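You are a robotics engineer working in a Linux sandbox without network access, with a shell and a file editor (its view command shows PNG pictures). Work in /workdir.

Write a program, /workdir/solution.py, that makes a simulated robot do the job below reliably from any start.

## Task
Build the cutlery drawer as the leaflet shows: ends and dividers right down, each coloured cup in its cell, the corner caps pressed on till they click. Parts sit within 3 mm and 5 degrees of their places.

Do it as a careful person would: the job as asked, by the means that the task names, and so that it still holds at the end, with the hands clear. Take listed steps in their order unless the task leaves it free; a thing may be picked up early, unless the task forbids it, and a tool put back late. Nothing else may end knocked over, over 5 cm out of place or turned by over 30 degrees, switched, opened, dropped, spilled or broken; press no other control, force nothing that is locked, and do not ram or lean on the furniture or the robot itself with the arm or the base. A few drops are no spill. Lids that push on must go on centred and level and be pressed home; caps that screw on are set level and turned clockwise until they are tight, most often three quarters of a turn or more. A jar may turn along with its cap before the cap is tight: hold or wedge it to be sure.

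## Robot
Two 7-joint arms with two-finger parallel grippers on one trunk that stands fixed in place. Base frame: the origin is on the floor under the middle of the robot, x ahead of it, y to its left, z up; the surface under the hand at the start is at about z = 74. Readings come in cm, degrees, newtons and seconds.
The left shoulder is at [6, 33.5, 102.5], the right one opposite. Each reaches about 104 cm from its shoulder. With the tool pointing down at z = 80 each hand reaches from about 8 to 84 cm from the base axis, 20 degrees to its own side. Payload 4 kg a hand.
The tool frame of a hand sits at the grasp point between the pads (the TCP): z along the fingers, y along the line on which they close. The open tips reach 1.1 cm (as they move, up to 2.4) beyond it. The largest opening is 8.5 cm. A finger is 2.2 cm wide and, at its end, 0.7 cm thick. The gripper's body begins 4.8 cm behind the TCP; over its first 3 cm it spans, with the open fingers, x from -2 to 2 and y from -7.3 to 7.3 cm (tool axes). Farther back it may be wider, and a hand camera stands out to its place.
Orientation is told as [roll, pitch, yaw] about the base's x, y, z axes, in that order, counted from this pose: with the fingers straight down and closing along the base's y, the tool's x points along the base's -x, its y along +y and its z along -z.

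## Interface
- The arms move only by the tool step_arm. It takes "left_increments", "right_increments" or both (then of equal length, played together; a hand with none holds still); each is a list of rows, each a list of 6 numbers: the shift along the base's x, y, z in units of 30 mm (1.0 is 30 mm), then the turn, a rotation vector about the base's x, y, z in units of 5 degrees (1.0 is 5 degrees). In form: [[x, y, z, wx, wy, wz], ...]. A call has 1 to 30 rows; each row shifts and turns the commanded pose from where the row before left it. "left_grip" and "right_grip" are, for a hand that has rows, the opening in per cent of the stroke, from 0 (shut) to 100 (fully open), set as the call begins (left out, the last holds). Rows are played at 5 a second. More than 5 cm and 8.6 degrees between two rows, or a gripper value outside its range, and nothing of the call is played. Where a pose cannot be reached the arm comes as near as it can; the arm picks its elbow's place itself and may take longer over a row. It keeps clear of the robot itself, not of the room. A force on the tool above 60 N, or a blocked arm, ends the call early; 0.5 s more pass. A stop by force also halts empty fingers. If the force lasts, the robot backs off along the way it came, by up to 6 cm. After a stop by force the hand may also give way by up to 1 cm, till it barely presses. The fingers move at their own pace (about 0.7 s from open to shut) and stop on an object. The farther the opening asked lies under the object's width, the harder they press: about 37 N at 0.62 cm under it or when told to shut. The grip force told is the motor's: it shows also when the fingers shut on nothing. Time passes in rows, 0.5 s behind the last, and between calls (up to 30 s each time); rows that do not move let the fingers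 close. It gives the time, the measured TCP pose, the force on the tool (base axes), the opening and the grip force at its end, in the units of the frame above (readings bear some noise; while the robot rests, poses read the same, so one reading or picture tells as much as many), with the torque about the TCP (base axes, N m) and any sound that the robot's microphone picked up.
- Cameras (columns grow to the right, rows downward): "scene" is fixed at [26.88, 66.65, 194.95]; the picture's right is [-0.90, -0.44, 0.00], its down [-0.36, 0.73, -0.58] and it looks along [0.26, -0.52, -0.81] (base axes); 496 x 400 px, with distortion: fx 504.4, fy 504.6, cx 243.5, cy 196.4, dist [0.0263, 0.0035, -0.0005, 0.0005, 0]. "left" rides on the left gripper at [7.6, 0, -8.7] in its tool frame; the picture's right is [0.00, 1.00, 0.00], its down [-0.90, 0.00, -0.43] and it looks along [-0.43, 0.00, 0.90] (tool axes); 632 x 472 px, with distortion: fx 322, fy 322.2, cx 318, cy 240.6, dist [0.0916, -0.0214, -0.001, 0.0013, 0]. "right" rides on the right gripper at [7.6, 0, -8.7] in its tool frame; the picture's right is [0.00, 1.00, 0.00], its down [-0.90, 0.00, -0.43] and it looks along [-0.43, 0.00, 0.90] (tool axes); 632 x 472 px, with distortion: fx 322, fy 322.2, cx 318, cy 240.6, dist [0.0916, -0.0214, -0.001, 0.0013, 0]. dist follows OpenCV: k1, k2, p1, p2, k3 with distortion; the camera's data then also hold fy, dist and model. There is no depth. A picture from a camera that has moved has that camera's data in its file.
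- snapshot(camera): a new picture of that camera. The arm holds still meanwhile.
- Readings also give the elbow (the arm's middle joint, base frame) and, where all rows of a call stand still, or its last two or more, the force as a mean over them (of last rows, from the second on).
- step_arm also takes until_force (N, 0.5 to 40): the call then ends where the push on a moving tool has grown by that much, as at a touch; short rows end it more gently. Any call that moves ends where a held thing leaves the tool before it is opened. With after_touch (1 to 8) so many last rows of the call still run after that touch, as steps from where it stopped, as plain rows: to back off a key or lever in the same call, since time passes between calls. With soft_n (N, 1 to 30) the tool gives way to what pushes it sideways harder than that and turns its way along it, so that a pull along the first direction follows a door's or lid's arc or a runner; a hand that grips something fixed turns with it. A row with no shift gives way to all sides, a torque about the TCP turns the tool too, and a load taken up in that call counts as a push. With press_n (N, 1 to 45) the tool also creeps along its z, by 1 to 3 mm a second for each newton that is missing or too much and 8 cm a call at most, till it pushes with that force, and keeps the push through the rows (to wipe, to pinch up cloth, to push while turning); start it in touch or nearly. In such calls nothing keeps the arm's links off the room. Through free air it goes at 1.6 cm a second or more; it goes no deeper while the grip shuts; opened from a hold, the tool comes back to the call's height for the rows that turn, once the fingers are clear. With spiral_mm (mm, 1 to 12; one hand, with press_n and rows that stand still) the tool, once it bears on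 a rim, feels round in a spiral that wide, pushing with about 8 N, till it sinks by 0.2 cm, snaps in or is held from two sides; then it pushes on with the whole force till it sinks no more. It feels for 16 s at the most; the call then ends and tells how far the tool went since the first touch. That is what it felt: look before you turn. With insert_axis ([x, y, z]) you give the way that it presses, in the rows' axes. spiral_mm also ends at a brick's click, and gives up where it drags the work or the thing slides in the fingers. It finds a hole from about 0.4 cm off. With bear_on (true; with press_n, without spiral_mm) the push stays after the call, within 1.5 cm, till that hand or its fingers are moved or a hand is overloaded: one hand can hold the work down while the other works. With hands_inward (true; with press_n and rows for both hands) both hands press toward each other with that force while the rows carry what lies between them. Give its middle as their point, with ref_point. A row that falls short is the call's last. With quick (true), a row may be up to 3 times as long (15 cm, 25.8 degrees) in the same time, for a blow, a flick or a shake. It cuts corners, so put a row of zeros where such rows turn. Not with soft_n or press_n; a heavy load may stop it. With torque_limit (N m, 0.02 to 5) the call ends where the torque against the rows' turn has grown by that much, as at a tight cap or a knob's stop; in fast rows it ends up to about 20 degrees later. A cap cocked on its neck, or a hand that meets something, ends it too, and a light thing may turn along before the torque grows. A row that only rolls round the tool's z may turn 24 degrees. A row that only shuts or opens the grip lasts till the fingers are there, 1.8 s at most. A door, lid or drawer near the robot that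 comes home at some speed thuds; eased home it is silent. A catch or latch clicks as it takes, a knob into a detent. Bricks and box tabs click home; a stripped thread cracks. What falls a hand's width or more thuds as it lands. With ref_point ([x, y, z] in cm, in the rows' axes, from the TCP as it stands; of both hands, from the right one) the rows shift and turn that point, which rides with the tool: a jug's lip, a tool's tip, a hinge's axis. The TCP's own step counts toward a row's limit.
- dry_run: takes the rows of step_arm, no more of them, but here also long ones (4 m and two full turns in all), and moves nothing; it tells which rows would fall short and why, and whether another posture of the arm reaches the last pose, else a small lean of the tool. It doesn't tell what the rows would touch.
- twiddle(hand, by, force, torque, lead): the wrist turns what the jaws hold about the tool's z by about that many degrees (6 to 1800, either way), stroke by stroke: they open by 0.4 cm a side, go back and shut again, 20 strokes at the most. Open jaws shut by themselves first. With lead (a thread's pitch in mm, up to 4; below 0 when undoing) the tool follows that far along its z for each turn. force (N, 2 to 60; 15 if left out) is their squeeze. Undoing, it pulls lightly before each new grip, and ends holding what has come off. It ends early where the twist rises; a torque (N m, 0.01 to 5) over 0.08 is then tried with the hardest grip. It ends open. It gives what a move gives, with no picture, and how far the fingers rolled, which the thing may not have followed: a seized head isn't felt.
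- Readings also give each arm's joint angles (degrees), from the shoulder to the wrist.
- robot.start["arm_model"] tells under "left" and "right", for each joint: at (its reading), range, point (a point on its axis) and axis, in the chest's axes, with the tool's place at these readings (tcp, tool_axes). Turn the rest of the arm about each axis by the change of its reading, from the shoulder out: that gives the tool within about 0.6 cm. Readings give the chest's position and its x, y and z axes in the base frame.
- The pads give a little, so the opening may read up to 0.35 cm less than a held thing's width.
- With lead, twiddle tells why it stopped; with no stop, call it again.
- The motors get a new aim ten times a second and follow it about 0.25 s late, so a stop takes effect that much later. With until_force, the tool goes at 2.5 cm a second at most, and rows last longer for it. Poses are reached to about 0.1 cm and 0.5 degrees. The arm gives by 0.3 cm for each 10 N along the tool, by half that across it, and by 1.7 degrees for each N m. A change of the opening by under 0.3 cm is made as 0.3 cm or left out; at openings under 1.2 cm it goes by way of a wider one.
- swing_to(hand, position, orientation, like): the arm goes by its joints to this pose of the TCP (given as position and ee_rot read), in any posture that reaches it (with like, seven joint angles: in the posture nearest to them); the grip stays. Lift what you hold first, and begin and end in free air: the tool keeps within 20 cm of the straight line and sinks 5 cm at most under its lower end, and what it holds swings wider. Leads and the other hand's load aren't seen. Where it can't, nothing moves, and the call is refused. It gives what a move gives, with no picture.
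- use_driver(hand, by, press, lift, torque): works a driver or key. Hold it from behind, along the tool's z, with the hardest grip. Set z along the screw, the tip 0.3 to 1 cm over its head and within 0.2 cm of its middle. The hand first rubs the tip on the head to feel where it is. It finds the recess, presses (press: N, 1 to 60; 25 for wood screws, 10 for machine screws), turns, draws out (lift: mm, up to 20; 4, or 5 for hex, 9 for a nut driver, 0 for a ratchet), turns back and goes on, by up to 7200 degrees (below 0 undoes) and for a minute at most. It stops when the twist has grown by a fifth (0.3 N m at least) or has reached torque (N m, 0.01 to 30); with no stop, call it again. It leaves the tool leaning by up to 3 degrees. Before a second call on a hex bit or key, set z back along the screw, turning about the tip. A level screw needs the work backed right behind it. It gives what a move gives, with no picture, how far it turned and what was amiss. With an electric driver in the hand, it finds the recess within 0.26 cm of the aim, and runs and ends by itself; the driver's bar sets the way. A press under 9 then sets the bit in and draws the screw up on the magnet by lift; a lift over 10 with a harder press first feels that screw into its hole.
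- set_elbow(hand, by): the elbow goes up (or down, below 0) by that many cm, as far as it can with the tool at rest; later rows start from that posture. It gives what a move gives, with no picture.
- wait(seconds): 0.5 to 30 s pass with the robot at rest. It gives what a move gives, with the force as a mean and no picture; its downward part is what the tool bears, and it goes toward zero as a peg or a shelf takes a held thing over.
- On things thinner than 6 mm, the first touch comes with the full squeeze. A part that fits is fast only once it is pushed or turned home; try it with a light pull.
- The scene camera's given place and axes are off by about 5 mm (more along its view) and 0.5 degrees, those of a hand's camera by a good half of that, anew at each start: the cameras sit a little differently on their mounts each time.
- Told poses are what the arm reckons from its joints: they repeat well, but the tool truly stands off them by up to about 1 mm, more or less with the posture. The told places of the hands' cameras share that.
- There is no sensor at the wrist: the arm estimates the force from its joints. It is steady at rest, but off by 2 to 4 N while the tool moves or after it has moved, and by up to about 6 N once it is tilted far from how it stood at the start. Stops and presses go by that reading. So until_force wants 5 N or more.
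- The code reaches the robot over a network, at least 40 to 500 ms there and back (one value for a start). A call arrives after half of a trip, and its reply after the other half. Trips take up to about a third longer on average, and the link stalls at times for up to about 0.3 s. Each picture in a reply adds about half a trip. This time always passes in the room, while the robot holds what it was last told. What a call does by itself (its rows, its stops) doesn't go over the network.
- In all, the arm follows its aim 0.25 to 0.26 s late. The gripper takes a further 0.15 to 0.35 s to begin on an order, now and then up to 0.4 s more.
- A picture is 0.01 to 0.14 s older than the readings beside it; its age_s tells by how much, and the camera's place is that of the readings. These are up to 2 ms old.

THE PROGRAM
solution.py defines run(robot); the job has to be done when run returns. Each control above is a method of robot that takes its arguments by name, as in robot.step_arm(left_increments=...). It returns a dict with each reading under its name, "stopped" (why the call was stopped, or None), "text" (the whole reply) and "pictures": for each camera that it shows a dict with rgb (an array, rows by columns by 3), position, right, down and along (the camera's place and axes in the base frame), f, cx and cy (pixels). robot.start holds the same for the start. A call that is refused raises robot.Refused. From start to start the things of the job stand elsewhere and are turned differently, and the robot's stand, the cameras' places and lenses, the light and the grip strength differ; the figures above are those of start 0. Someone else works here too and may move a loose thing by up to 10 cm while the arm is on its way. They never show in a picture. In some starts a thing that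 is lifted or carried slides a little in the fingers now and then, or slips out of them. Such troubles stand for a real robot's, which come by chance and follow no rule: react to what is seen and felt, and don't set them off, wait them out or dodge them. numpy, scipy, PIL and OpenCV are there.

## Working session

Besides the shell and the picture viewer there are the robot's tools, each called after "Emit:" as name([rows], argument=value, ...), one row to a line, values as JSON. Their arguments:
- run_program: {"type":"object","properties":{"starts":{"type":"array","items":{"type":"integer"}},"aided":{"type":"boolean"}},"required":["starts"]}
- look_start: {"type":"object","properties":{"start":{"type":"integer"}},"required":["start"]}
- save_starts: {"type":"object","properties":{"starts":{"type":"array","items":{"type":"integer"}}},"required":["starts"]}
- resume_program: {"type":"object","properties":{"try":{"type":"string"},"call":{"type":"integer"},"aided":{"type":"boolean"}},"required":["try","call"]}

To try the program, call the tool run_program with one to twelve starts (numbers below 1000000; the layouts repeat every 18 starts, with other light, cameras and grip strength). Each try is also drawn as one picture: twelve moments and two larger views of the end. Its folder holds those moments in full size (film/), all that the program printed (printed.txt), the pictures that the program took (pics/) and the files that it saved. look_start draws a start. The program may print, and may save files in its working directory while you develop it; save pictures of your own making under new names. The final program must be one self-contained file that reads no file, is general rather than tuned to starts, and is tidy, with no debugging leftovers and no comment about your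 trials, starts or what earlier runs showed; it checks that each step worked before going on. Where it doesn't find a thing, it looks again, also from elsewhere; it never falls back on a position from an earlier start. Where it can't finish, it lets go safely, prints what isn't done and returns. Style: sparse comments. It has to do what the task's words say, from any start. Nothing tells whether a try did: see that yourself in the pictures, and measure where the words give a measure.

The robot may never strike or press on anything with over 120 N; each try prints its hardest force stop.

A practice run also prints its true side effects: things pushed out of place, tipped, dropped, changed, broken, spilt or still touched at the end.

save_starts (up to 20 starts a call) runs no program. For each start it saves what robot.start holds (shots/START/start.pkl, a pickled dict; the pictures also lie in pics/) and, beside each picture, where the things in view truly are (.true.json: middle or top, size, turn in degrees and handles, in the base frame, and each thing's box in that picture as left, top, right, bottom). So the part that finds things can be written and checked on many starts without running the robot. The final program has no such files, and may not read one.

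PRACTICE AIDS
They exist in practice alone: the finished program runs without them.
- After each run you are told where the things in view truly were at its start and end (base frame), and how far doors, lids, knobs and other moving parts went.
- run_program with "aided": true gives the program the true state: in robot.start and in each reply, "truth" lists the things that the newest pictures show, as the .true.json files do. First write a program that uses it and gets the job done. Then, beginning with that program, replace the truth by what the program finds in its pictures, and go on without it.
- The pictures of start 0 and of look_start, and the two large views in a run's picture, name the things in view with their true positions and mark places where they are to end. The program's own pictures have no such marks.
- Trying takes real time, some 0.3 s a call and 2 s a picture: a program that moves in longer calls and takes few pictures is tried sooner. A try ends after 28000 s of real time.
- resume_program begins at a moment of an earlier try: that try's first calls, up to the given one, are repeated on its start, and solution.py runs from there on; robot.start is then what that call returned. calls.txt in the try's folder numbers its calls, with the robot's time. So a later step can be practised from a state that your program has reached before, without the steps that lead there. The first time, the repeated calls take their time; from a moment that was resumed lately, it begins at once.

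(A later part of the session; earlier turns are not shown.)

```bash
cd /workdir; python3 -c "
import pickle, numpy as np, cv2
from PIL import Image
ims=[]
for i in range(18):
    s=pickle.load(open(f'shots/{i}/start.pkl','rb'))
    im=s['pictures']['scene']['rgb'].copy()
    cv2.putText(im,str(i),(5,25),0,1,(255,0,0),2)
    ims.append(im)
    p=s['pictures']['scene']; print(i,p['position'],p['along'],p['f'],im.shape, s['pictures']['left']['f'],s['pictures']['left']['rgb'].shape,s['left_position'],s['right_position'],s['chest position'])
for k in range(2):
    rows=[np.hstack(ims[k*9+r*3:k*9+r*3+3]) for r in range(3)]
    Image.fromarray(np.vstack(rows)).save(f'pics/scenes{k}.png')
"
```

```text
0 [ 26.88  66.65 194.95] [ 0.2568 -0.5233 -0.8125] 504.4 (400, 496, 3) 322.0 (472, 632, 3) [52.57, 13.78, 99.51] [48.44, -32.96, 102.4] [-0.0, 0.0, 102.48]
1 [ 29.64  86.36 140.92] [ 0.2475 -0.7641 -0.5957] 447.5 (400, 496, 3) 322.0 (472, 632, 3) [48.36, 24.8, 99.93] [49.96, -21.49, 102.36] [0.02, 0.0, 102.47]
2 [ 22.51   0.24 188.57] [ 0.2635 -0.1017 -0.9593] 476.4 (400, 496, 3) 322.0 (472, 632, 3) [60.06, 7.52, 101.41] [45.41, -29.88, 105.12] [0.01, -0.01, 102.49]
3 [  4.92 -76.14 145.17] [ 0.4559  0.6445 -0.6138] 398.7 (400, 496, 3) 322.0 (472, 632, 3) [37.58, 2.03, 103.66] [52.46, -41.18, 103.09] [-0.01, -0.01, 102.47]
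4 [ 21.42  69.42 139.47] [ 0.3106 -0.7768 -0.5478] 447.1 (400, 496, 3) 322.0 (472, 632, 3) [37.56, 1.79, 100.37] [41.71, -46.79, 108.6] [-0.01, -0.01, 102.47]
5 [-18.89 -64.84 149.67] [ 0.5551  0.5475 -0.6262] 440.9 (400, 496, 3) 322.0 (472, 632, 3) [44.45, 11.7, 106.51] [51.83, -35.25, 100.68] [-0.01, 0.02, 102.48]
6 [ 40.69  82.85 143.48] [ 0.1753 -0.7583 -0.6279] 491.1 (400, 496, 3) 322.0 (472, 632, 3) [53.33, 24.97, 100.55] [46.14, -28.73, 106.25] [0.02, 0.02, 102.47]
7 [ 20.32 102.88 184.57] [ 0.2223 -0.6596 -0.718 ] 514.0 (400, 496, 3) 322.0 (472, 632, 3) [42.62, 17.18, 110.02] [40.86, -21.09, 108.68] [-0.0, 0.01, 102.47]
8 [ 16.74  82.28 144.32] [ 0.2803 -0.7421 -0.6089] 454.2 (400, 496, 3) 322.0 (472, 632, 3) [45.43, 7.15, 104.63] [46.24, -28.56, 106.07] [-0.0, 0.0, 102.48]
9 [ 32.92  82.7  142.91] [ 0.2535 -0.7494 -0.6117] 458.8 (400, 496, 3) 322.0 (472, 632, 3) [53.43, 10.25, 100.54] [49.0, -23.53, 102.0] [0.01, 0.02, 102.47]
10 [  43.87 -105.67  170.27] [ 0.1076  0.7333 -0.6713] 537.4 (400, 496, 3) 322.0 (472, 632, 3) [52.41, 14.34, 100.09] [51.62, -35.6, 100.57] [0.01, -0.02, 102.48]
11 [ 19.68 -60.18 198.42] [ 0.2705  0.4381 -0.8573] 537.4 (400, 496, 3) 322.0 (472, 632, 3) [50.37, 20.42, 101.84] [50.5, -20.03, 102.28] [-0.03, -0.0, 102.48]
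12 [ 21.56  72.03 161.19] [ 0.3314 -0.5942 -0.7328] 474.5 (400, 496, 3) 322.0 (472, 632, 3) [44.03, 13.27, 104.09] [49.31, -22.9, 102.04] [0.01, -0.01, 102.48]
13 [ 38.16 -83.48 147.94] [ 0.1602  0.7332 -0.6609] 481.9 (400, 496, 3) 322.0 (472, 632, 3) [52.78, 12.9, 103.16] [48.5, -24.44, 105.39] [0.0, -0.01, 102.48]
14 [  6.45  96.51 171.42] [ 0.4179 -0.6485 -0.6362] 537.4 (400, 496, 3) 322.0 (472, 632, 3) [44.64, 11.11, 105.31] [47.45, -26.41, 102.94] [0.0, 0.02, 102.46]
15 [ -1.93 -94.87 159.98] [ 0.5042  0.6556 -0.5621] 537.4 (400, 496, 3) 322.0 (472, 632, 3) [52.38, 14.53, 102.51] [49.91, -33.35, 101.76] [-0.01, -0.0, 102.49]
16 [ 27.36  66.88 163.73] [ 0.2387 -0.5397 -0.8073] 389.4 (400, 496, 3) 322.0 (472, 632, 3) [43.5, 14.62, 104.91] [48.45, -24.73, 102.12] [-0.0, -0.02, 102.47]
17 [ 13.66 -84.06 152.56] [ 0.4289  0.5764 -0.6956] 425.3 (400, 496, 3) 322.0 (472, 632, 3) [54.32, -0.89, 105.95] [49.38, -38.54, 99.93] [0.02, 0.0, 102.49]
```

View /workdir/pics/scenes0.png

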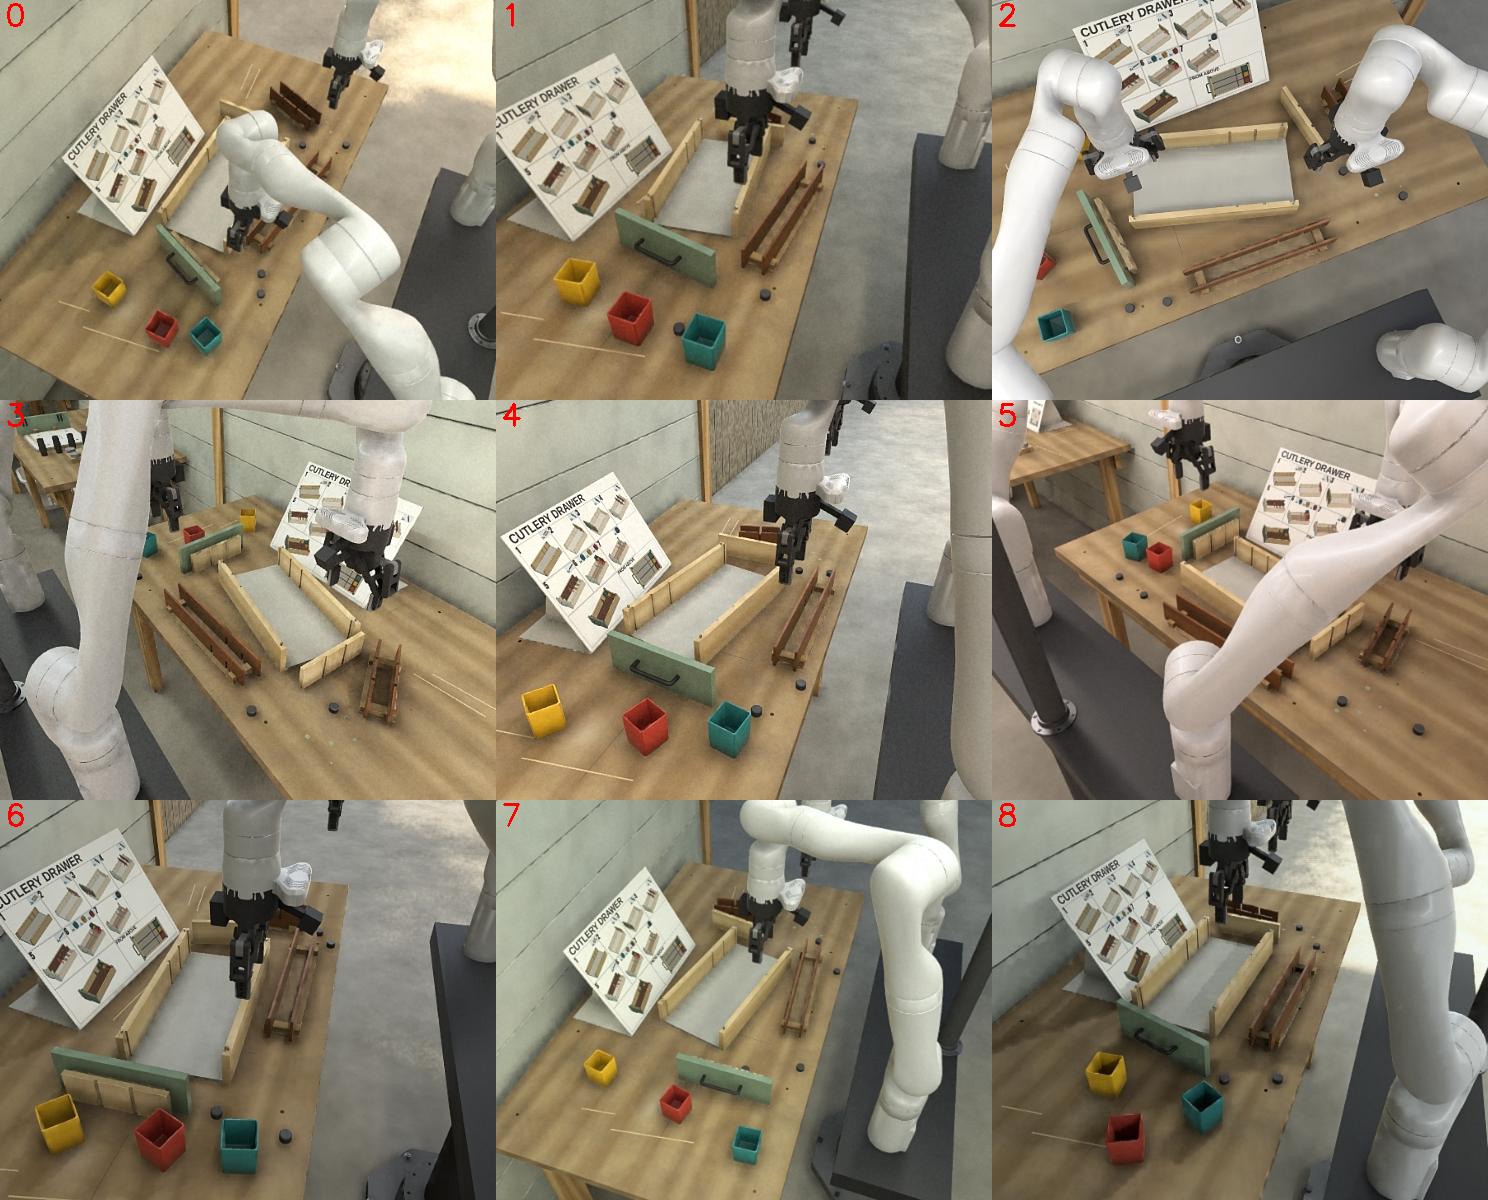

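View /workdir/pics/scenes1.png

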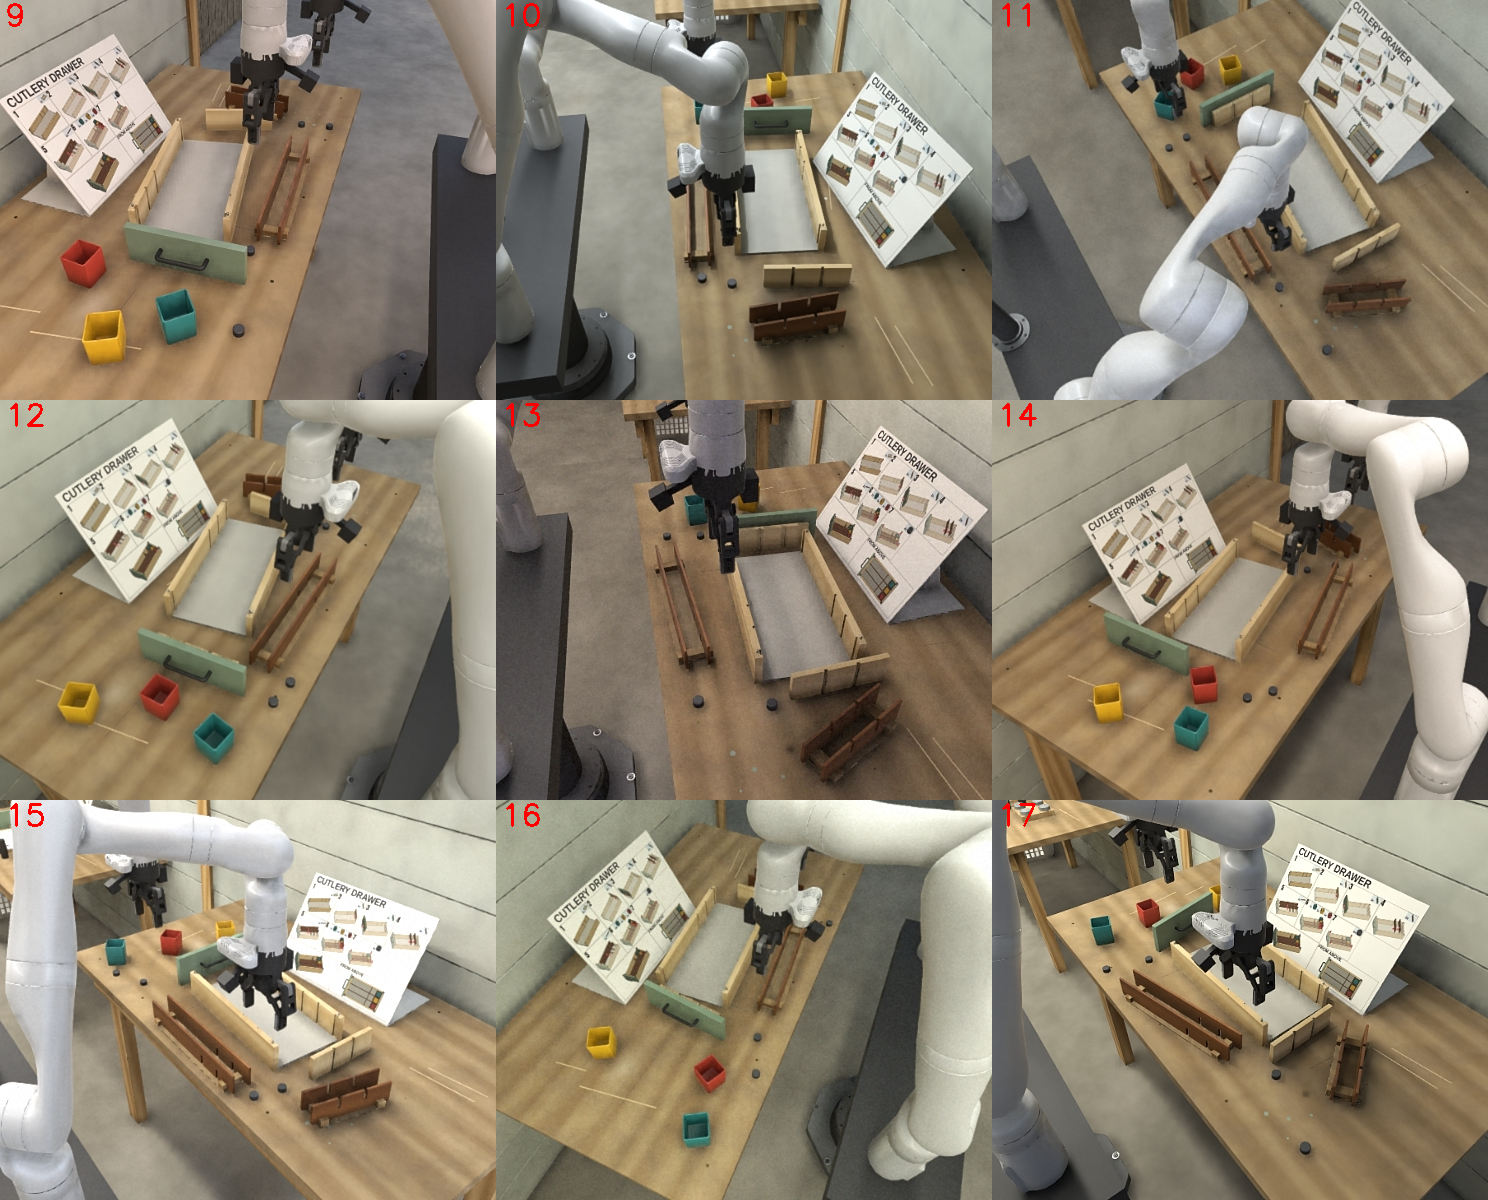

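View /workdir/runs/002_start1/pics/000_left.png

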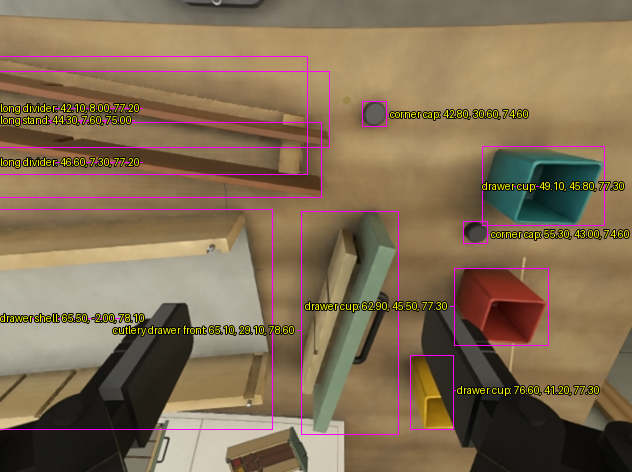

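```bash
mkdir -p /workdir/dev && cd /workdir && cat > dev/geo.py <<'EOF'
import numpy as np, cv2, json, pickle
from PIL import Image
def loadpic(path):
    p=json.load(open(path.replace('.png','.json')))
    for k in ('position','right','down','along','dist'): p[k]=np.array(p[k],float)
    p['rgb']=np.array(Image.open(path).convert('RGB'))
    return p
def K(p): return np.array([[p['f'],0,p['cx']],[0,p['fy'],p['cy']],[0,0,1.]])
def rays(p,uv):
    uv=np.asarray(uv,float).reshape(-1,1,2)
    n=cv2.undistortPoints(uv,K(p),p['dist']).reshape(-1,2)
    return n[:,:1]*p['right']+n[:,1:]*p['down']+p['along']
def onz(p,uv,z):
    d=rays(p,uv); t=(z-p['position'][2])/d[:,2]
    return p['position']+d*t[:,None]
def proj(p,P):
    P=np.asarray(P,float).reshape(-1,3)-p['position']
    c=np.stack([P@p['right'],P@p['down'],P@p['along']],1)
    uv,_=cv2.projectPoints(c,np.zeros(3),np.zeros(3),K(p),p['dist'])
    return uv.reshape(-1,2)
EOF
cd dev; python3 -c "
from geo import *
p=loadpic('../shots/0/pics/000_scene.png')
b=onz(p,[(137,236),(205,135)],74);print(b)
for z in (90,95,100): print(z,onz(p,[(62,160),(155,56)],z))
"
```

```text
[[ 85.8026683   14.05996718  74.        ]
 [ 87.03063093 -27.67719142  74.        ]]
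90 [[109.21043293   9.77216923  90.        ]
 [109.6343768  -37.9262026   90.        ]]
95 [[105.28806833  12.48192772  95.        ]
 [105.69181478 -32.94401096  95.        ]]
100 [[101.36570373  15.19168621 100.        ]
 [101.74925276 -27.96181931 100.        ]]
```

```bash
cd /workdir && cat > dev/lib0.py <<'EOF'
import numpy as np, cv2, pickle
from scipy.spatial.transform import Rotation as Rot
R0=np.diag([-1.,1.,-1.])
def rpy(r,p,y): return Rot.from_euler('xyz',[r,p,y],degrees=True).as_matrix()@R0
class Bot:
    def __init__(s,robot):
        s.r=robot; s.last=robot.start
    def pose(s,h):
        return np.array(s.last[h+'_position'],float), rpy(*s.last[h+'_ee_rot'])
    def rows(s,h,p,R,step=4.0,turn=8.0,start=None):
        p0,Ra=start or s.pose(h)
        d=np.array(p,float)-p0; w=Rot.from_matrix(R@Ra.T).as_rotvec(degrees=True)
        n=max(1,int(np.ceil(max(np.linalg.norm(d)/step,np.linalg.norm(w)/turn))))
        return [list(map(float,np.r_[d/n/3,w/n/5]))]*n
    def move(s,h,p,R,grip=None,step=4.0,turn=8.0,**kw):
        rows=s.rows(h,p,R,step,turn)
        while rows:
            a={h+'_increments':rows[:30]}; rows=rows[30:]
            if grip is not None: a[h+'_grip']=grip
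            s.last=s.r.step_arm(**a,**kw)
            q,Q=s.pose(h)
            print('move',h,np.round(p,2),'->',q,s.last[h+'_ee_rot'],'F',s.last[h+'_contact_force'],'w',s.last[h+'_width'],'J',s.last[h+'_joint angles'],'stop',s.last['stopped'],'t',s.last['clock'], list(s.last['pictures']))
            if s.last['stopped']: print(s.last['text']); break
    def cam_to(s,h,c,R):
        s.move(h,np.array(c,float)-R@np.array([7.6,0,-8.7]),R)
    def snap(s,h):
        s.last2=s.r.snapshot(camera=h); return s.last2['pictures'][h]
EOF
cat dev/lib0.py > solution.py; cat >> solution.py <<'EOF'
def run(robot):
    b=Bot(robot)
    b.move('right',[45,-45,110],rpy(0,0,0))
    print(b.last['text'])
    n=np.array([-0.84,0,0.54]); up=np.array([0.54,0,0.84]); c=np.array([94,-7,86.5])
    R=rpy(0,-32,0)
    b.cam_to('left',c+n*30+up*6,R); b.snap('left'); print(b.last2['text'],b.last2.keys())
    for u in (12,5,-2):
        for y in (12,0,-12):
            if u==-2: d=22
            else: d=17
            b.cam_to('left',c+n*d+up*u+np.array([0,y,0]),R); b.snap('left')
    b.move('left',[60,10,105],rpy(0,0,0))
    b.move('left',[45,45,110],rpy(0,0,0))
    b.snap('scene')
EOF
```

```text
(no output)
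```

Emit:
run_program(starts=[0], aided=true)

```text
start 0: the program ran to its end; ended at 25 s after 24 calls; force stops 0; side effects: none; picture: runs/003_start0/film.png
truly, at the start (base frame, cm): drawer shell middle [71.0, -11.0, 78.1], turned -90.0 degrees; drawer back middle [77.4, -36.9, 77.3], turned -92.0 degrees; cutlery drawer front middle [67.7, 18.5, 78.6], turned -112.0 degrees; cross divider middle [66.4, -46.3, 77.2], turned -25.0 degrees; long divider middle [49.7, -13.0, 77.2], turned -100.0 degrees; cross divider middle [64.5, -50.4, 77.2], turned -25.0 degrees; long divider middle [54.1, -13.8, 77.2], turned -100.0 degrees; drawer cup middle [64.6, 35.3, 77.3], turned -90.0 degrees; drawer cup middle [82.0, 32.2, 77.3], turned -98.0 degrees; drawer cup middle [54.4, 32.4, 77.3], turned -111.0 degrees; corner cap middle [47.8, 15.5, 74.6], turned 176.0 degrees; corner cap middle [50.1, 10.3, 74.6], turned 159.0 degrees; corner cap middle [57.3, -35.9, 74.6], turned 12.0 degrees; corner cap middle [45.1, -41.8, 74.6], turned 98.0 degrees; long stand middle [51.9, -13.4, 75.0], turned -100.0 degrees; short stand middle [65.5, -48.4, 75.0], turned -25.0 degrees
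truly, at the end (base frame, cm): drawer shell middle [71.0, -11.0, 78.1], turned -90.0 degrees; drawer back middle [77.4, -36.9, 77.3], turned -92.0 degrees; cutlery drawer front middle [67.7, 18.5, 78.6], turned -112.0 degrees; cross divider middle [66.4, -46.3, 77.2], turned -25.0 degrees; long divider middle [49.7, -13.0, 77.2], turned -100.0 degrees; cross divider middle [64.5, -50.4, 77.2], turned -25.0 degrees; long divider middle [54.1, -13.8, 77.2], turned -100.0 degrees; drawer cup middle [64.6, 35.3, 77.3], turned -90.0 degrees; drawer cup middle [82.0, 32.2, 77.3], turned -98.0 degrees; corner cap middle [50.1, 10.3, 74.6], turned 159.0 degrees; corner cap middle [57.3, -35.9, 74.6], turned 12.0 degrees; corner cap middle [45.1, -41.8, 74.6], turned 98.0 degrees; short stand middle [65.5, -48.4, 75.0], turned -25.0 degrees
10.02]
right_ee_rot: [0.1, 0.1, 0.0]
right_contact_force: [0.4, -0.3, 0.1]
right_moment: [-0.03, 0.26, -0.03]
right_width: 8.51
right_grip_force: 0.2
right_joint angles: [-62.9, 30.1, -77.7, 79.9, 29.3, 92.7, 168.5]
right_elbow: [14.5, -51.8, 139.2]
right joints allow a turn about the tool's z of: [360.0, -30.0]
chest position: [-0.0, 0.0, 102.48]
chest axes: [[1.0, 0.0, 0.0], [0.0, 1.0, 0.0], [0.0, 0.0, 1.0]]
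move left [ 83.1   -7.   104.39] -> [ 76.86  -2.81 103.3 ] [-0.2, -25.7, 0.2] F [-2.5, -0.7, -0.8] w 8.51 J [31.5, 66.6, -24.2, 2.2, 37.2, 89.3, 149.8] stop None t 5.0 []
taken dict_keys(['stopped', 'text', 'taken', 'truth', 'pictures'])
move left [ 97.26   5.   102.41] -> [ 77.78  -2.25 103.22] [-0.5, -26.5, -0.2] F [-1.4, -0.4, -0.6] w 8.51 J [30.2, 65.9, -24.4, 4.4, 36.9, 87.0, 150.1] stop None t 6.7 []
move left [ 97.26  -7.   102.41] -> [ 78.13  -2.3  103.2 ] [-0.3, -27.0, -0.3] F [-1.6, -0.5, 0.4] w 8.51 J [30.9, 67.2, -24.1, 1.3, 37.2, 87.9, 151.2] stop None t 8.0 []
move left [ 97.26 -19.   102.41] -> [ 78.3   -2.45 103.07] [-0.8, -27.1, 0.0] F [-1.9, -1.0, -0.5] w 8.51 J [30.7, 67.3, -24.2, 1.5, 37.0, 87.4, 151.0] stop None t 9.2 []
move left [93.48  5.   96.53] -> [ 79.23  -1.83 102.48] [-0.6, -27.8, -0.1] F [-1.6, -0.4, -0.9] w 8.51 J [29.9, 67.4, -23.2, 2.7, 36.2, 85.6, 151.1] stop None t 10.6 []
move left [93.48 -7.   96.53] -> [ 79.48  -1.93 102.34] [-0.7, -28.0, -0.1] F [-1.4, 0.0, 0.1] w 8.51 J [30.1, 68.3, -23.1, 1.2, 36.2, 85.8, 151.7] stop None t 11.8 []
move left [ 93.48 -19.    96.53] -> [ 79.67  -2.12 102.22] [-0.9, -28.3, -0.1] F [-2.0, -0.2, 0.1] w 8.51 J [30.2, 68.4, -23.1, 1.2, 36.1, 85.3, 151.5] stop None t 13.3 []
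move left [85.5   5.   93.35] -> [85.45  5.   93.37] [0.2, -32.0, 0.0] F [-1.9, -0.8, -1.4] w 8.51 J [19.2, 65.0, -22.6, 28.9, 38.2, 60.9, 145.2] stop None t 15.3 []
move left [85.5  -7.   93.35] -> [85.38 -1.25 93.32] [-0.4, -32.2, 0.3] F [-2.3, -1.0, 0.0] w 8.51 J [28.3, 76.5, -20.8, 1.1, 36.0, 74.0, 150.6] stop None t 17.2 []
move left [ 85.5  -19.    93.35] -> [85.31 -1.71 93.27] [-0.3, -32.6, 0.2] F [-2.3, -0.1, -0.2] w 8.51 J [28.7, 76.6, -20.5, 1.2, 36.2, 73.6, 150.1] stop None t 18.5 []
move left [ 60  10 105] -> [ 59.95  10.   105.05] [0.0, -0.2, 0.2] F [1.0, 0.1, -1.2] w 8.51 J [12.0, 43.1, -30.0, 46.4, 20.2, 94.2, 146.5] stop None t 21.4 []
move left [ 45  45 110] -> [ 45.03  44.91 110.02] [-0.2, 0.2, -0.3] F [-1.0, -0.1, -0.5] w 8.51 J [-59.7, 24.9, -66.6, 79.8, 22.6, 89.9, 175.4] stop None t 24.9 []
```

```bash
cd /workdir; ls runs/003_start0 runs/003_start0/pics; cat runs/003_start0/calls.txt | head -30; head -30 runs/003_start0/printed.txt
```

```text
runs/003_start0:
calls.txt
film
film.png
pics
printed.txt
solution.py

runs/003_start0/pics:
000_left.json
000_left.png
000_right.json
000_right.png
000_scene.json
000_scene.png
003_left.json
003_left.png
006_left.json
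006_left.png
008_left.json
008_left.png
010_left.json
010_left.png
013_left.json
013_left.png
015_left.json
015_left.png
017_left.json
017_left.png
019_left.json
019_left.png
022_left.json
022_left.png
024_left.json
024_left.png
028_scene.json
028_scene.png
1 2.2 s step_arm
2 5.0 s step_arm
3 5.1 s snapshot
4 6.7 s step_arm
5 6.8 s snapshot
6 8.0 s step_arm
7 8.1 s snapshot
8 9.2 s step_arm
9 9.3 s snapshot
10 10.6 s step_arm
11 10.8 s snapshot
12 11.8 s step_arm
13 12.0 s snapshot
14 13.3 s step_arm
15 13.4 s snapshot
16 15.3 s step_arm
17 15.4 s snapshot
18 17.2 s step_arm
19 17.3 s snapshot
20 18.5 s step_arm
21 18.7 s snapshot
22 21.4 s step_arm
23 24.9 s step_arm
24 25.1 s snapshot
move right [ 45 -45 110] -> [ 45.05 -44.94 110.02] [0.1, 0.1, 0.0] F [0.4, -0.3, 0.1] w 8.51 J [-62.9, 30.1, -77.7, 79.9, 29.3, 92.7, 168.5] stop None t 2.2 []
clock: 2.2
left_position: [52.57, 13.78, 99.51]
left_ee_rot: [0.1, 0.0, 0.0]
left_contact_force: [-0.4, -0.9, -0.4]
left_moment: [0.16, -0.02, -0.02]
left_width: 8.51
left_grip_force: 0.0
left_joint angles: [1.4, 33.5, -36.7, 76.7, 19.9, 76.2, 141.8]
left_elbow: [28.9, 33.1, 137.79]
right_position: [45.05, -44.94, 110.02]
right_ee_rot: [0.1, 0.1, 0.0]
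right_contact_force: [0.4, -0.3, 0.1]
right_moment: [-0.03, 0.26, -0.03]
right_width: 8.51
right_grip_force: 0.2
right_joint angles: [-62.9, 30.1, -77.7, 79.9, 29.3, 92.7, 168.5]
right_elbow: [14.5, -51.8, 139.2]
right joints allow a turn about the tool's z of: [360.0, -30.0]
chest position: [-0.0, 0.0, 102.48]
chest axes: [[1.0, 0.0, 0.0], [0.0, 1.0, 0.0], [0.0, 0.0, 1.0]]
move left [ 83.1   -7.   104.39] -> [ 76.86  -2.81 103.3 ] [-0.2, -25.7, 0.2] F [-2.5, -0.7, -0.8] w 8.51 J [31.5, 66.6, -24.2, 2.2, 37.2, 89.3, 149.8] stop None t 5.0 []
taken dict_keys(['stopped', 'text', 'taken', 'truth', 'pictures'])
move left [ 97.26   5.   102.41] -> [ 77.78  -2.25 103.22] [-0.5, -26.5, -0.2] F [-1.4, -0.4, -0.6] w 8.51 J [30.2, 65.9, -24.4, 4.4, 36.9, 87.0, 150.1] stop None t 6.7 []
move left [ 97.26  -7.   102.41] -> [ 78.13  -2.3  103.2 ] [-0.3, -27.0, -0.3] F [-1.6, -0.5, 0.4] w 8.51 J [30.9, 67.2, -24.1, 1.3, 37.2, 87.9, 151.2] stop None t 8.0 []
move left [ 97.26 -19.   102.41] -> [ 78.3   -2.45 103.07] [-0.8, -27.1, 0.0] F [-1.9, -1.0, -0.5] w 8.51 J [30.7, 67.3, -24.2, 1.5, 37.0, 87.4, 151.0] stop None t 9.2 []
move left [93.48  5.   96.53] -> [ 79.23  -1.83 102.48] [-0.6, -27.8, -0.1] F [-1.6, -0.4, -0.9] w 8.51 J [29.9, 67.4, -23.2, 2.7, 36.2, 85.6, 151.1] stop None t 10.6 []
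move left [93.48 -7.   96.53] -> [ 79.48  -1.93 102.34] [-0.7, -28.0, -0.1] F [-1.4, 0.0, 0.1] w 8.51 J [30.1, 68.3, -23.1, 1.2, 36.2, 85.8, 151.7] stop None t 11.8 []
move left [ 93.48 -19.    96.53] -> [ 79.67  -2.12 102.22] [-0.9, -28.3, -0.1] F [-2.0, -0.2, 0.1] w 8.51 J [30.2, 68.4, -23.1, 1.2, 36.1, 85.3, 151.5] stop None t 13.3 []
move left [85.5   5.   93.35] -> [85.45  5.   93.37] [0.2, -32.0, 0.0] F [-1.9, -0.8, -1.4] w 8.51 J [19.2, 65.0, -22.6, 28.9, 38.2, 60.9, 145.2] stop None t 15.3 []
```

View /workdir/runs/003_start0/film.png

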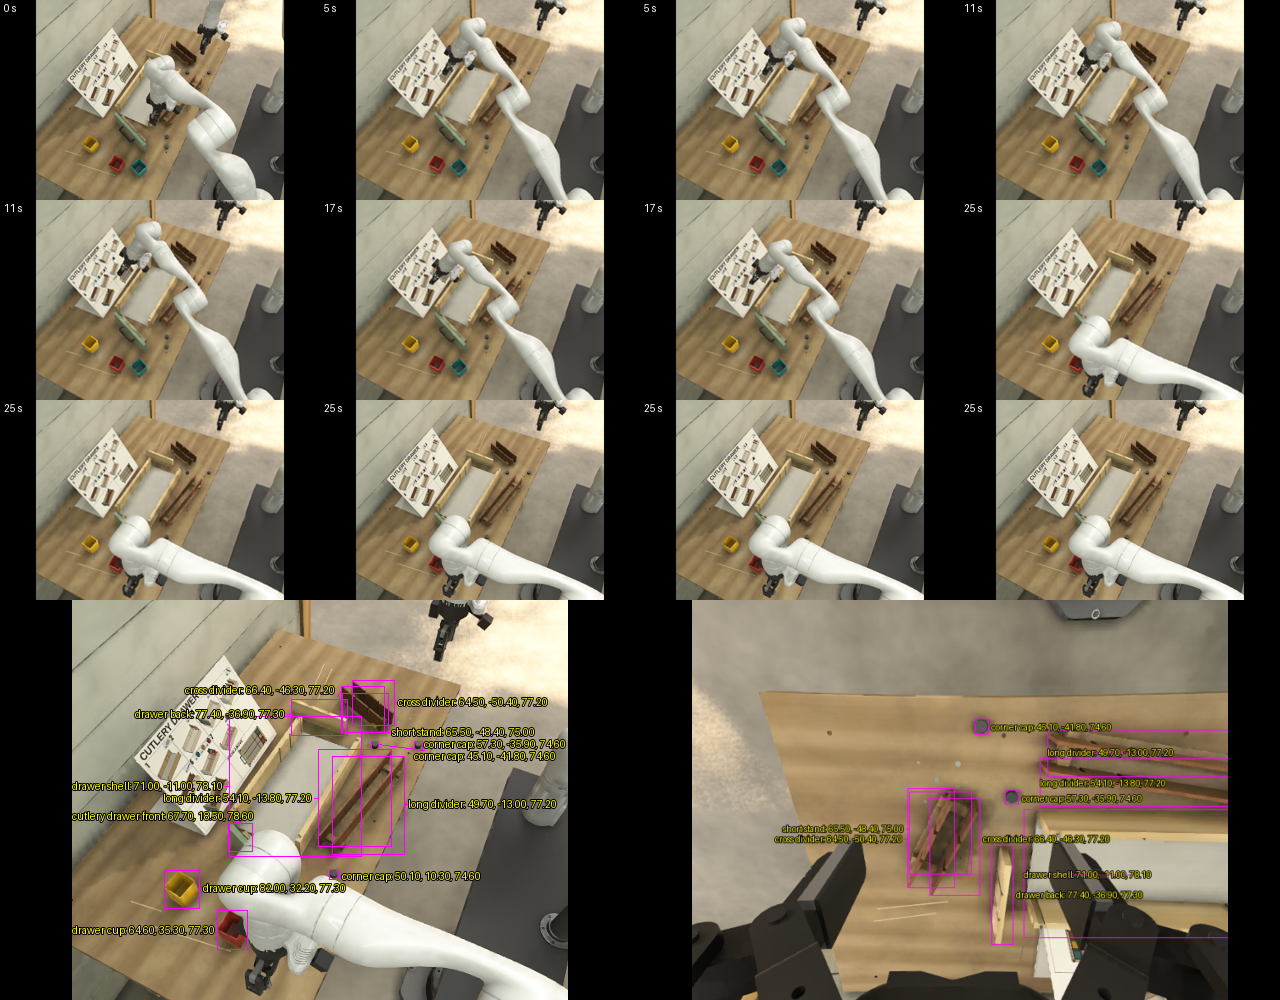

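```bash
cd /workdir; python3 -c "
from PIL import Image
for n in ('003','019','022'):
    im=Image.open(f'runs/003_start0/pics/{n}_left.png').rotate(180); im.resize((1264,944),Image.LANCZOS).save(f'pics/l{n}.png')
"
```

```text
(no output)
```

View /workdir/pics/l003.png

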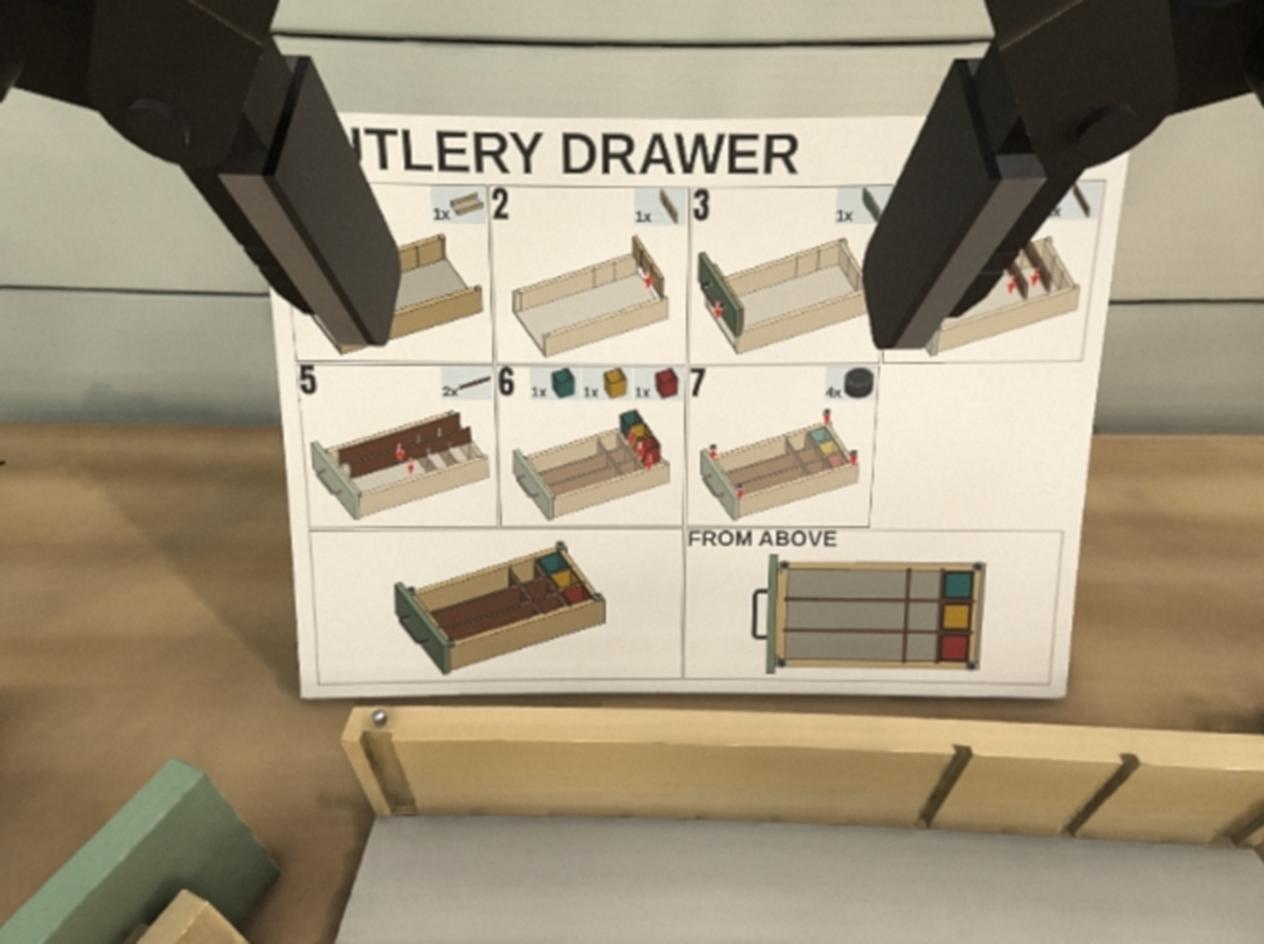

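View /workdir/pics/l022.png

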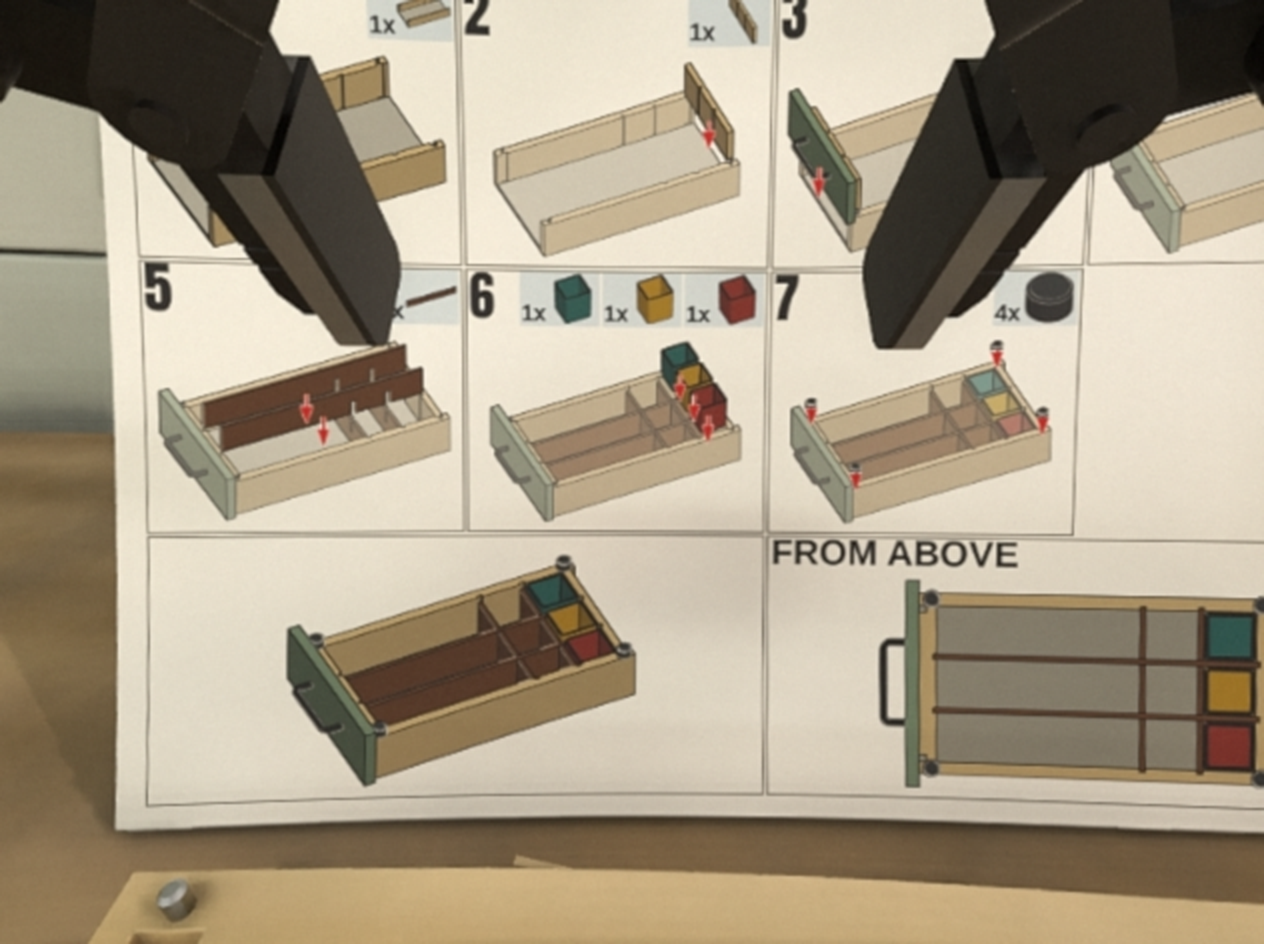

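```bash
cd /workdir && cat dev/lib0.py > solution.py; cat >> solution.py <<'EOF'
def look(b,h,tgt,R,d):
    al=R@np.array([-0.43,0,0.903]); al/=np.linalg.norm(al)
    # keep the target in the clear upper part of the picture
    dn=R@np.array([-0.903,0,-0.43])
    c=np.array(tgt,float)-al*d+dn*d*0.15
    b.cam_to(h,c,R); b.snap(h)
def run(robot):
    b=Bot(robot)
    b.move('left',[45,35,105],rpy(0,0,0))
    h='right'
    look(b,h,[57,-27,80],rpy(0,0,0),28)
    look(b,h,[47,-26,82],rpy(0,0,0),15)
    look(b,h,[66,-26,82],rpy(0,0,0),15)
    look(b,h,[66,-26,80],rpy(0,-20,0),17)
    look(b,h,[66,-15,80],rpy(0,-20,0),17)
    look(b,h,[66,-15,82],rpy(0,20,0),15)
    look(b,h,[57,-41,80],rpy(0,0,0),17)
    look(b,h,[35,-15,78],rpy(0,-20,0),20)
    look(b,h,[35,-15,80],rpy(0,15,0),17)
    look(b,h,[34,-34.6,75],rpy(0,0,0),14)
    b.move(h,[50,-30,105],rpy(0,0,-90))
    look(b,h,[55,-33,78],rpy(0,-15,-90),20)
    look(b,h,[58,-40,78],rpy(0,-15,-90),20)
    b.move(h,[50,-30,105],rpy(0,0,-180))
    look(b,h,[47,-26,78],rpy(0,0,-180),20)
    look(b,h,[36,-12,78],rpy(0,-15,-180),20)
    b.move(h,[50,-40,105],rpy(0,0,-270))
    look(b,h,[55,-33,78],rpy(0,-15,-270),20)
    look(b,h,[58,-42,78],rpy(0,-25,-270),20)
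    b.move(h,[45,-45,105],rpy(0,0,-270))
    h='left'
    look(b,h,[57,15,80],rpy(0,0,0),28)
    look(b,h,[47,10,82],rpy(0,0,0),15)
    look(b,h,[66,10,82],rpy(0,0,0),15)
    look(b,h,[56,21,82],rpy(0,0,-14),17)
    look(b,h,[35,5,78],rpy(0,-20,0),20)
    look(b,h,[40.6,33.9,80],rpy(0,10,0),15)
    b.move(h,[50,20,105],rpy(0,0,76))
    look(b,h,[56,21,79],rpy(0,-15,76),20)
    look(b,h,[48,21,79],rpy(0,-15,76),18)
    b.move(h,[50,20,105],rpy(0,0,170))
    b.move(h,[50,30,105],rpy(0,0,256))
    look(b,h,[56,21,79],rpy(0,-15,256),22)
    b.snap('scene')
EOF
```

```text
(no output)
```

Emit:
run_program(starts=[8], aided=true)

```text
start 8: the program ran to its end; ended at 75 s after 59 calls; force stops 0; side effects: none; picture: runs/004_start8/film.png
truly, at the start (base frame, cm): drawer shell middle [57.1, -8.0, 78.1], turned -92.0 degrees; drawer back middle [54.9, -33.3, 77.3], turned -92.0 degrees; cutlery drawer front middle [56.1, 21.2, 78.6], turned -104.0 degrees; cross divider middle [58.4, -38.4, 77.2], turned -8.0 degrees; long divider middle [33.3, -5.5, 77.2], turned -92.0 degrees; cross divider middle [57.8, -42.9, 77.2], turned -8.0 degrees; long divider middle [37.8, -5.7, 77.2], turned -92.0 degrees; drawer cup middle [50.1, 44.7, 77.3], turned 117.0 degrees; drawer cup middle [61.6, 33.1, 77.3], turned -82.0 degrees; drawer cup middle [40.6, 33.9, 77.3], turned -116.0 degrees; corner cap middle [40.4, 23.8, 74.6], turned -152.0 degrees; corner cap middle [30.2, 19.7, 74.6], turned 170.0 degrees; corner cap middle [34.1, -34.6, 74.6], turned 43.0 degrees; corner cap middle [41.6, -43.6, 74.6], turned -22.0 degrees; long stand middle [35.6, -5.6, 75.0], turned -92.0 degrees; short stand middle [58.1, -40.7, 75.0], turned -8.0 degrees
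truly, at the end (base frame, cm): drawer shell middle [57.1, -8.0, 78.1], turned -92.0 degrees; drawer back middle [54.9, -33.3, 77.3], turned -92.0 degrees; cutlery drawer front middle [56.1, 21.2, 78.6], turned -104.0 degrees; cross divider middle [58.4, -38.4, 77.2], turned -8.0 degrees; long divider middle [33.3, -5.5, 77.2], turned -92.0 degrees; cross divider middle [57.8, -42.9, 77.2], turned -8.0 degrees; long divider middle [37.8, -5.7, 77.2], turned -92.0 degrees; drawer cup middle [50.1, 44.7, 77.3], turned 117.0 degrees; drawer cup middle [61.6, 33.1, 77.3], turned -82.0 degrees; drawer cup middle [40.6, 33.9, 77.3], turned -116.0 degrees; corner cap middle [40.4, 23.8, 74.6], turned -152.0 degrees; corner cap middle [30.2, 19.7, 74.6], turned 170.0 degrees; corner cap middle [34.1, -34.6, 74.6], turned 43.0 degrees; corner cap middle [41.6, -43.6, 74.6], turned -22.0 degrees; short stand middle [58.1, -40.7, 75.0], turned -8.0 degrees; long stand middle [35.6, -5.6, 75.0], turned -92.0 degrees
 -83.9] stop None t 41.3 []
move right [ 55.   -34.1   88.73] -> [ 55.03 -34.05  88.74] [0.3, -15.0, 90.0] F [-1.4, -2.9, -1.7] w 8.52 J [-19.7, 36.5, -14.6, 89.5, -7.4, 57.4, -78.1] stop None t 42.9 []
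move right [ 58.   -44.95  88.37] -> [ 57.94 -44.93  88.4 ] [-0.1, -25.1, 90.2] F [-1.9, -1.3, -1.1] w 8.52 J [-34.1, 47.2, -16.0, 72.9, -12.1, 71.2, -62.8] stop None t 44.4 []
move right [ 45 -45 105] -> [ 45.07 -44.96 105.03] [-0.1, 0.1, 89.6] F [-0.3, -1.2, -1.7] w 8.52 J [-26.5, 14.6, -12.1, 89.0, 3.2, 76.5, -76.4] stop None t 47.2 []
move left [56.35 15.   98.39] -> [56.32 15.1  98.4 ] [0.0, 0.0, 0.1] F [0.5, 0.8, -1.6] w 8.52 J [3.3, 36.7, -30.3, 71.2, 18.1, 76.7, 147.2] stop None t 49.8 []
move left [50.18 10.   87.81] -> [50.27  9.91 87.79] [0.0, 0.0, 0.0] F [-0.1, 1.9, 0.5] w 8.52 J [9.7, 38.9, -29.2, 89.2, 21.3, 57.5, 134.9] stop None t 52.1 []
move left [69.18 10.   87.81] -> [69.1  10.01 87.76] [0.0, 0.3, 0.0] F [-0.4, 0.9, -0.5] w 8.52 J [12.3, 61.9, -26.9, 39.1, 23.6, 82.7, 151.0] stop None t 54.0 []
move left [58.52 20.37 89.75] -> [58.5  20.36 89.79] [0.0, -0.2, -14.1] F [0.8, 0.7, 1.3] w 8.52 J [-3.9, 42.5, -31.6, 78.8, 23.1, 64.9, 163.4] stop None t 55.9 []
move left [32.97  5.   88.59] -> [32.97  5.07 88.58] [-0.2, -20.1, 0.1] F [-0.2, 0.5, 0.0] w 8.52 J [58.9, 18.1, -0.6, 124.1, 34.4, 31.9, 91.8] stop None t 58.4 []
move left [44.74 33.9  85.17] -> [44.8  33.86 85.11] [-0.3, 10.2, -0.2] F [0.4, -0.3, 0.5] w 8.52 J [-18.6, 35.0, -25.5, 103.0, 16.1, 56.2, 165.8] stop None t 61.0 []
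move left [ 50  20 105] -> [ 49.98  19.95 105.07] [0.5, -0.1, 76.2] F [-0.4, 1.4, 1.4] w 8.52 J [7.9, 21.9, -12.9, 78.9, 4.9, 80.2, 83.0] stop None t 63.8 []
move left [55.73 19.93 89.73] -> [55.76 19.88 89.7 ] [0.0, -15.2, 75.9] F [0.7, 0.5, 0.2] w 8.52 J [19.4, 37.5, -7.0, 84.2, 21.6, 63.2, 68.5] stop None t 65.7 []
move left [47.99 20.97 88.01] -> [47.96 20.98 88.01] [-0.1, -15.2, 75.9] F [-0.7, -0.5, 0.5] w 8.52 J [22.3, 30.5, -5.8, 101.4, 22.1, 53.8, 62.7] stop None t 67.1 []
move left [ 50  20 105] -> [ 50.05  20.03 105.06] [0.2, 0.3, 170.3] F [0.3, 0.7, -0.8] w 8.52 J [22.6, 20.6, 9.6, 80.3, -3.6, 79.1, -3.3] stop None t 70.3 []
move left [ 50  30 105] -> [ 50.01  30.06 104.93] [0.1, -0.2, -104.2] F [0.5, 0.2, -0.6] w 8.52 J [24.6, 19.5, 30.1, 84.3, -10.0, 78.9, -69.7] stop None t 73.1 []
move left [56.53 23.11 91.44] -> [56.47 23.1  91.4 ] [-0.3, -14.7, -104.2] F [-0.7, 0.5, -0.1] w 8.52 J [15.2, 37.3, 21.9, 82.6, -29.0, 69.8, -60.7] stop None t 74.9 []
```

```bash
cd /workdir; cat > dev/mont.py <<'EOF'
import sys,glob,os,numpy as np,cv2
from PIL import Image
def mont(files,out,cols=3,rot=True,scale=1.0,crop=None):
    ims=[]
    for f in files:
        im=Image.open(f).convert('RGB')
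        if crop: im=im.crop(crop)
        if rot and 'scene' not in f: im=im.rotate(180)
        if not crop: im=im.resize((int(632*scale),int(472*scale)),Image.LANCZOS)
        else: im=im.resize((int(im.width*scale),int(im.height*scale)),Image.LANCZOS)
        a=np.array(im); cv2.putText(a,os.path.basename(f)[:-4],(5,a.shape[0]-8),0,0.6,(255,0,0),2); ims.append(a)
    while len(ims)%cols: ims.append(np.zeros_like(ims[0]))
    Image.fromarray(np.vstack([np.hstack(ims[i:i+cols]) for i in range(0,len(ims),cols)])).save(out)
if __name__=='__main__':
    mont(sys.argv[3:],sys.argv[1],int(sys.argv[2]))
EOF
F=($(ls runs/004_start8/pics/*.png | grep -v 000_)); echo ${#F[@]}; python3 dev/mont.py pics/a.png 3 ${F[@]:0:9}; python3 dev/mont.py pics/b.png 3 ${F[@]:9:9};  python3 dev/mont.py pics/c.png 3 ${F[@]:18:9}
```

```text
26
```

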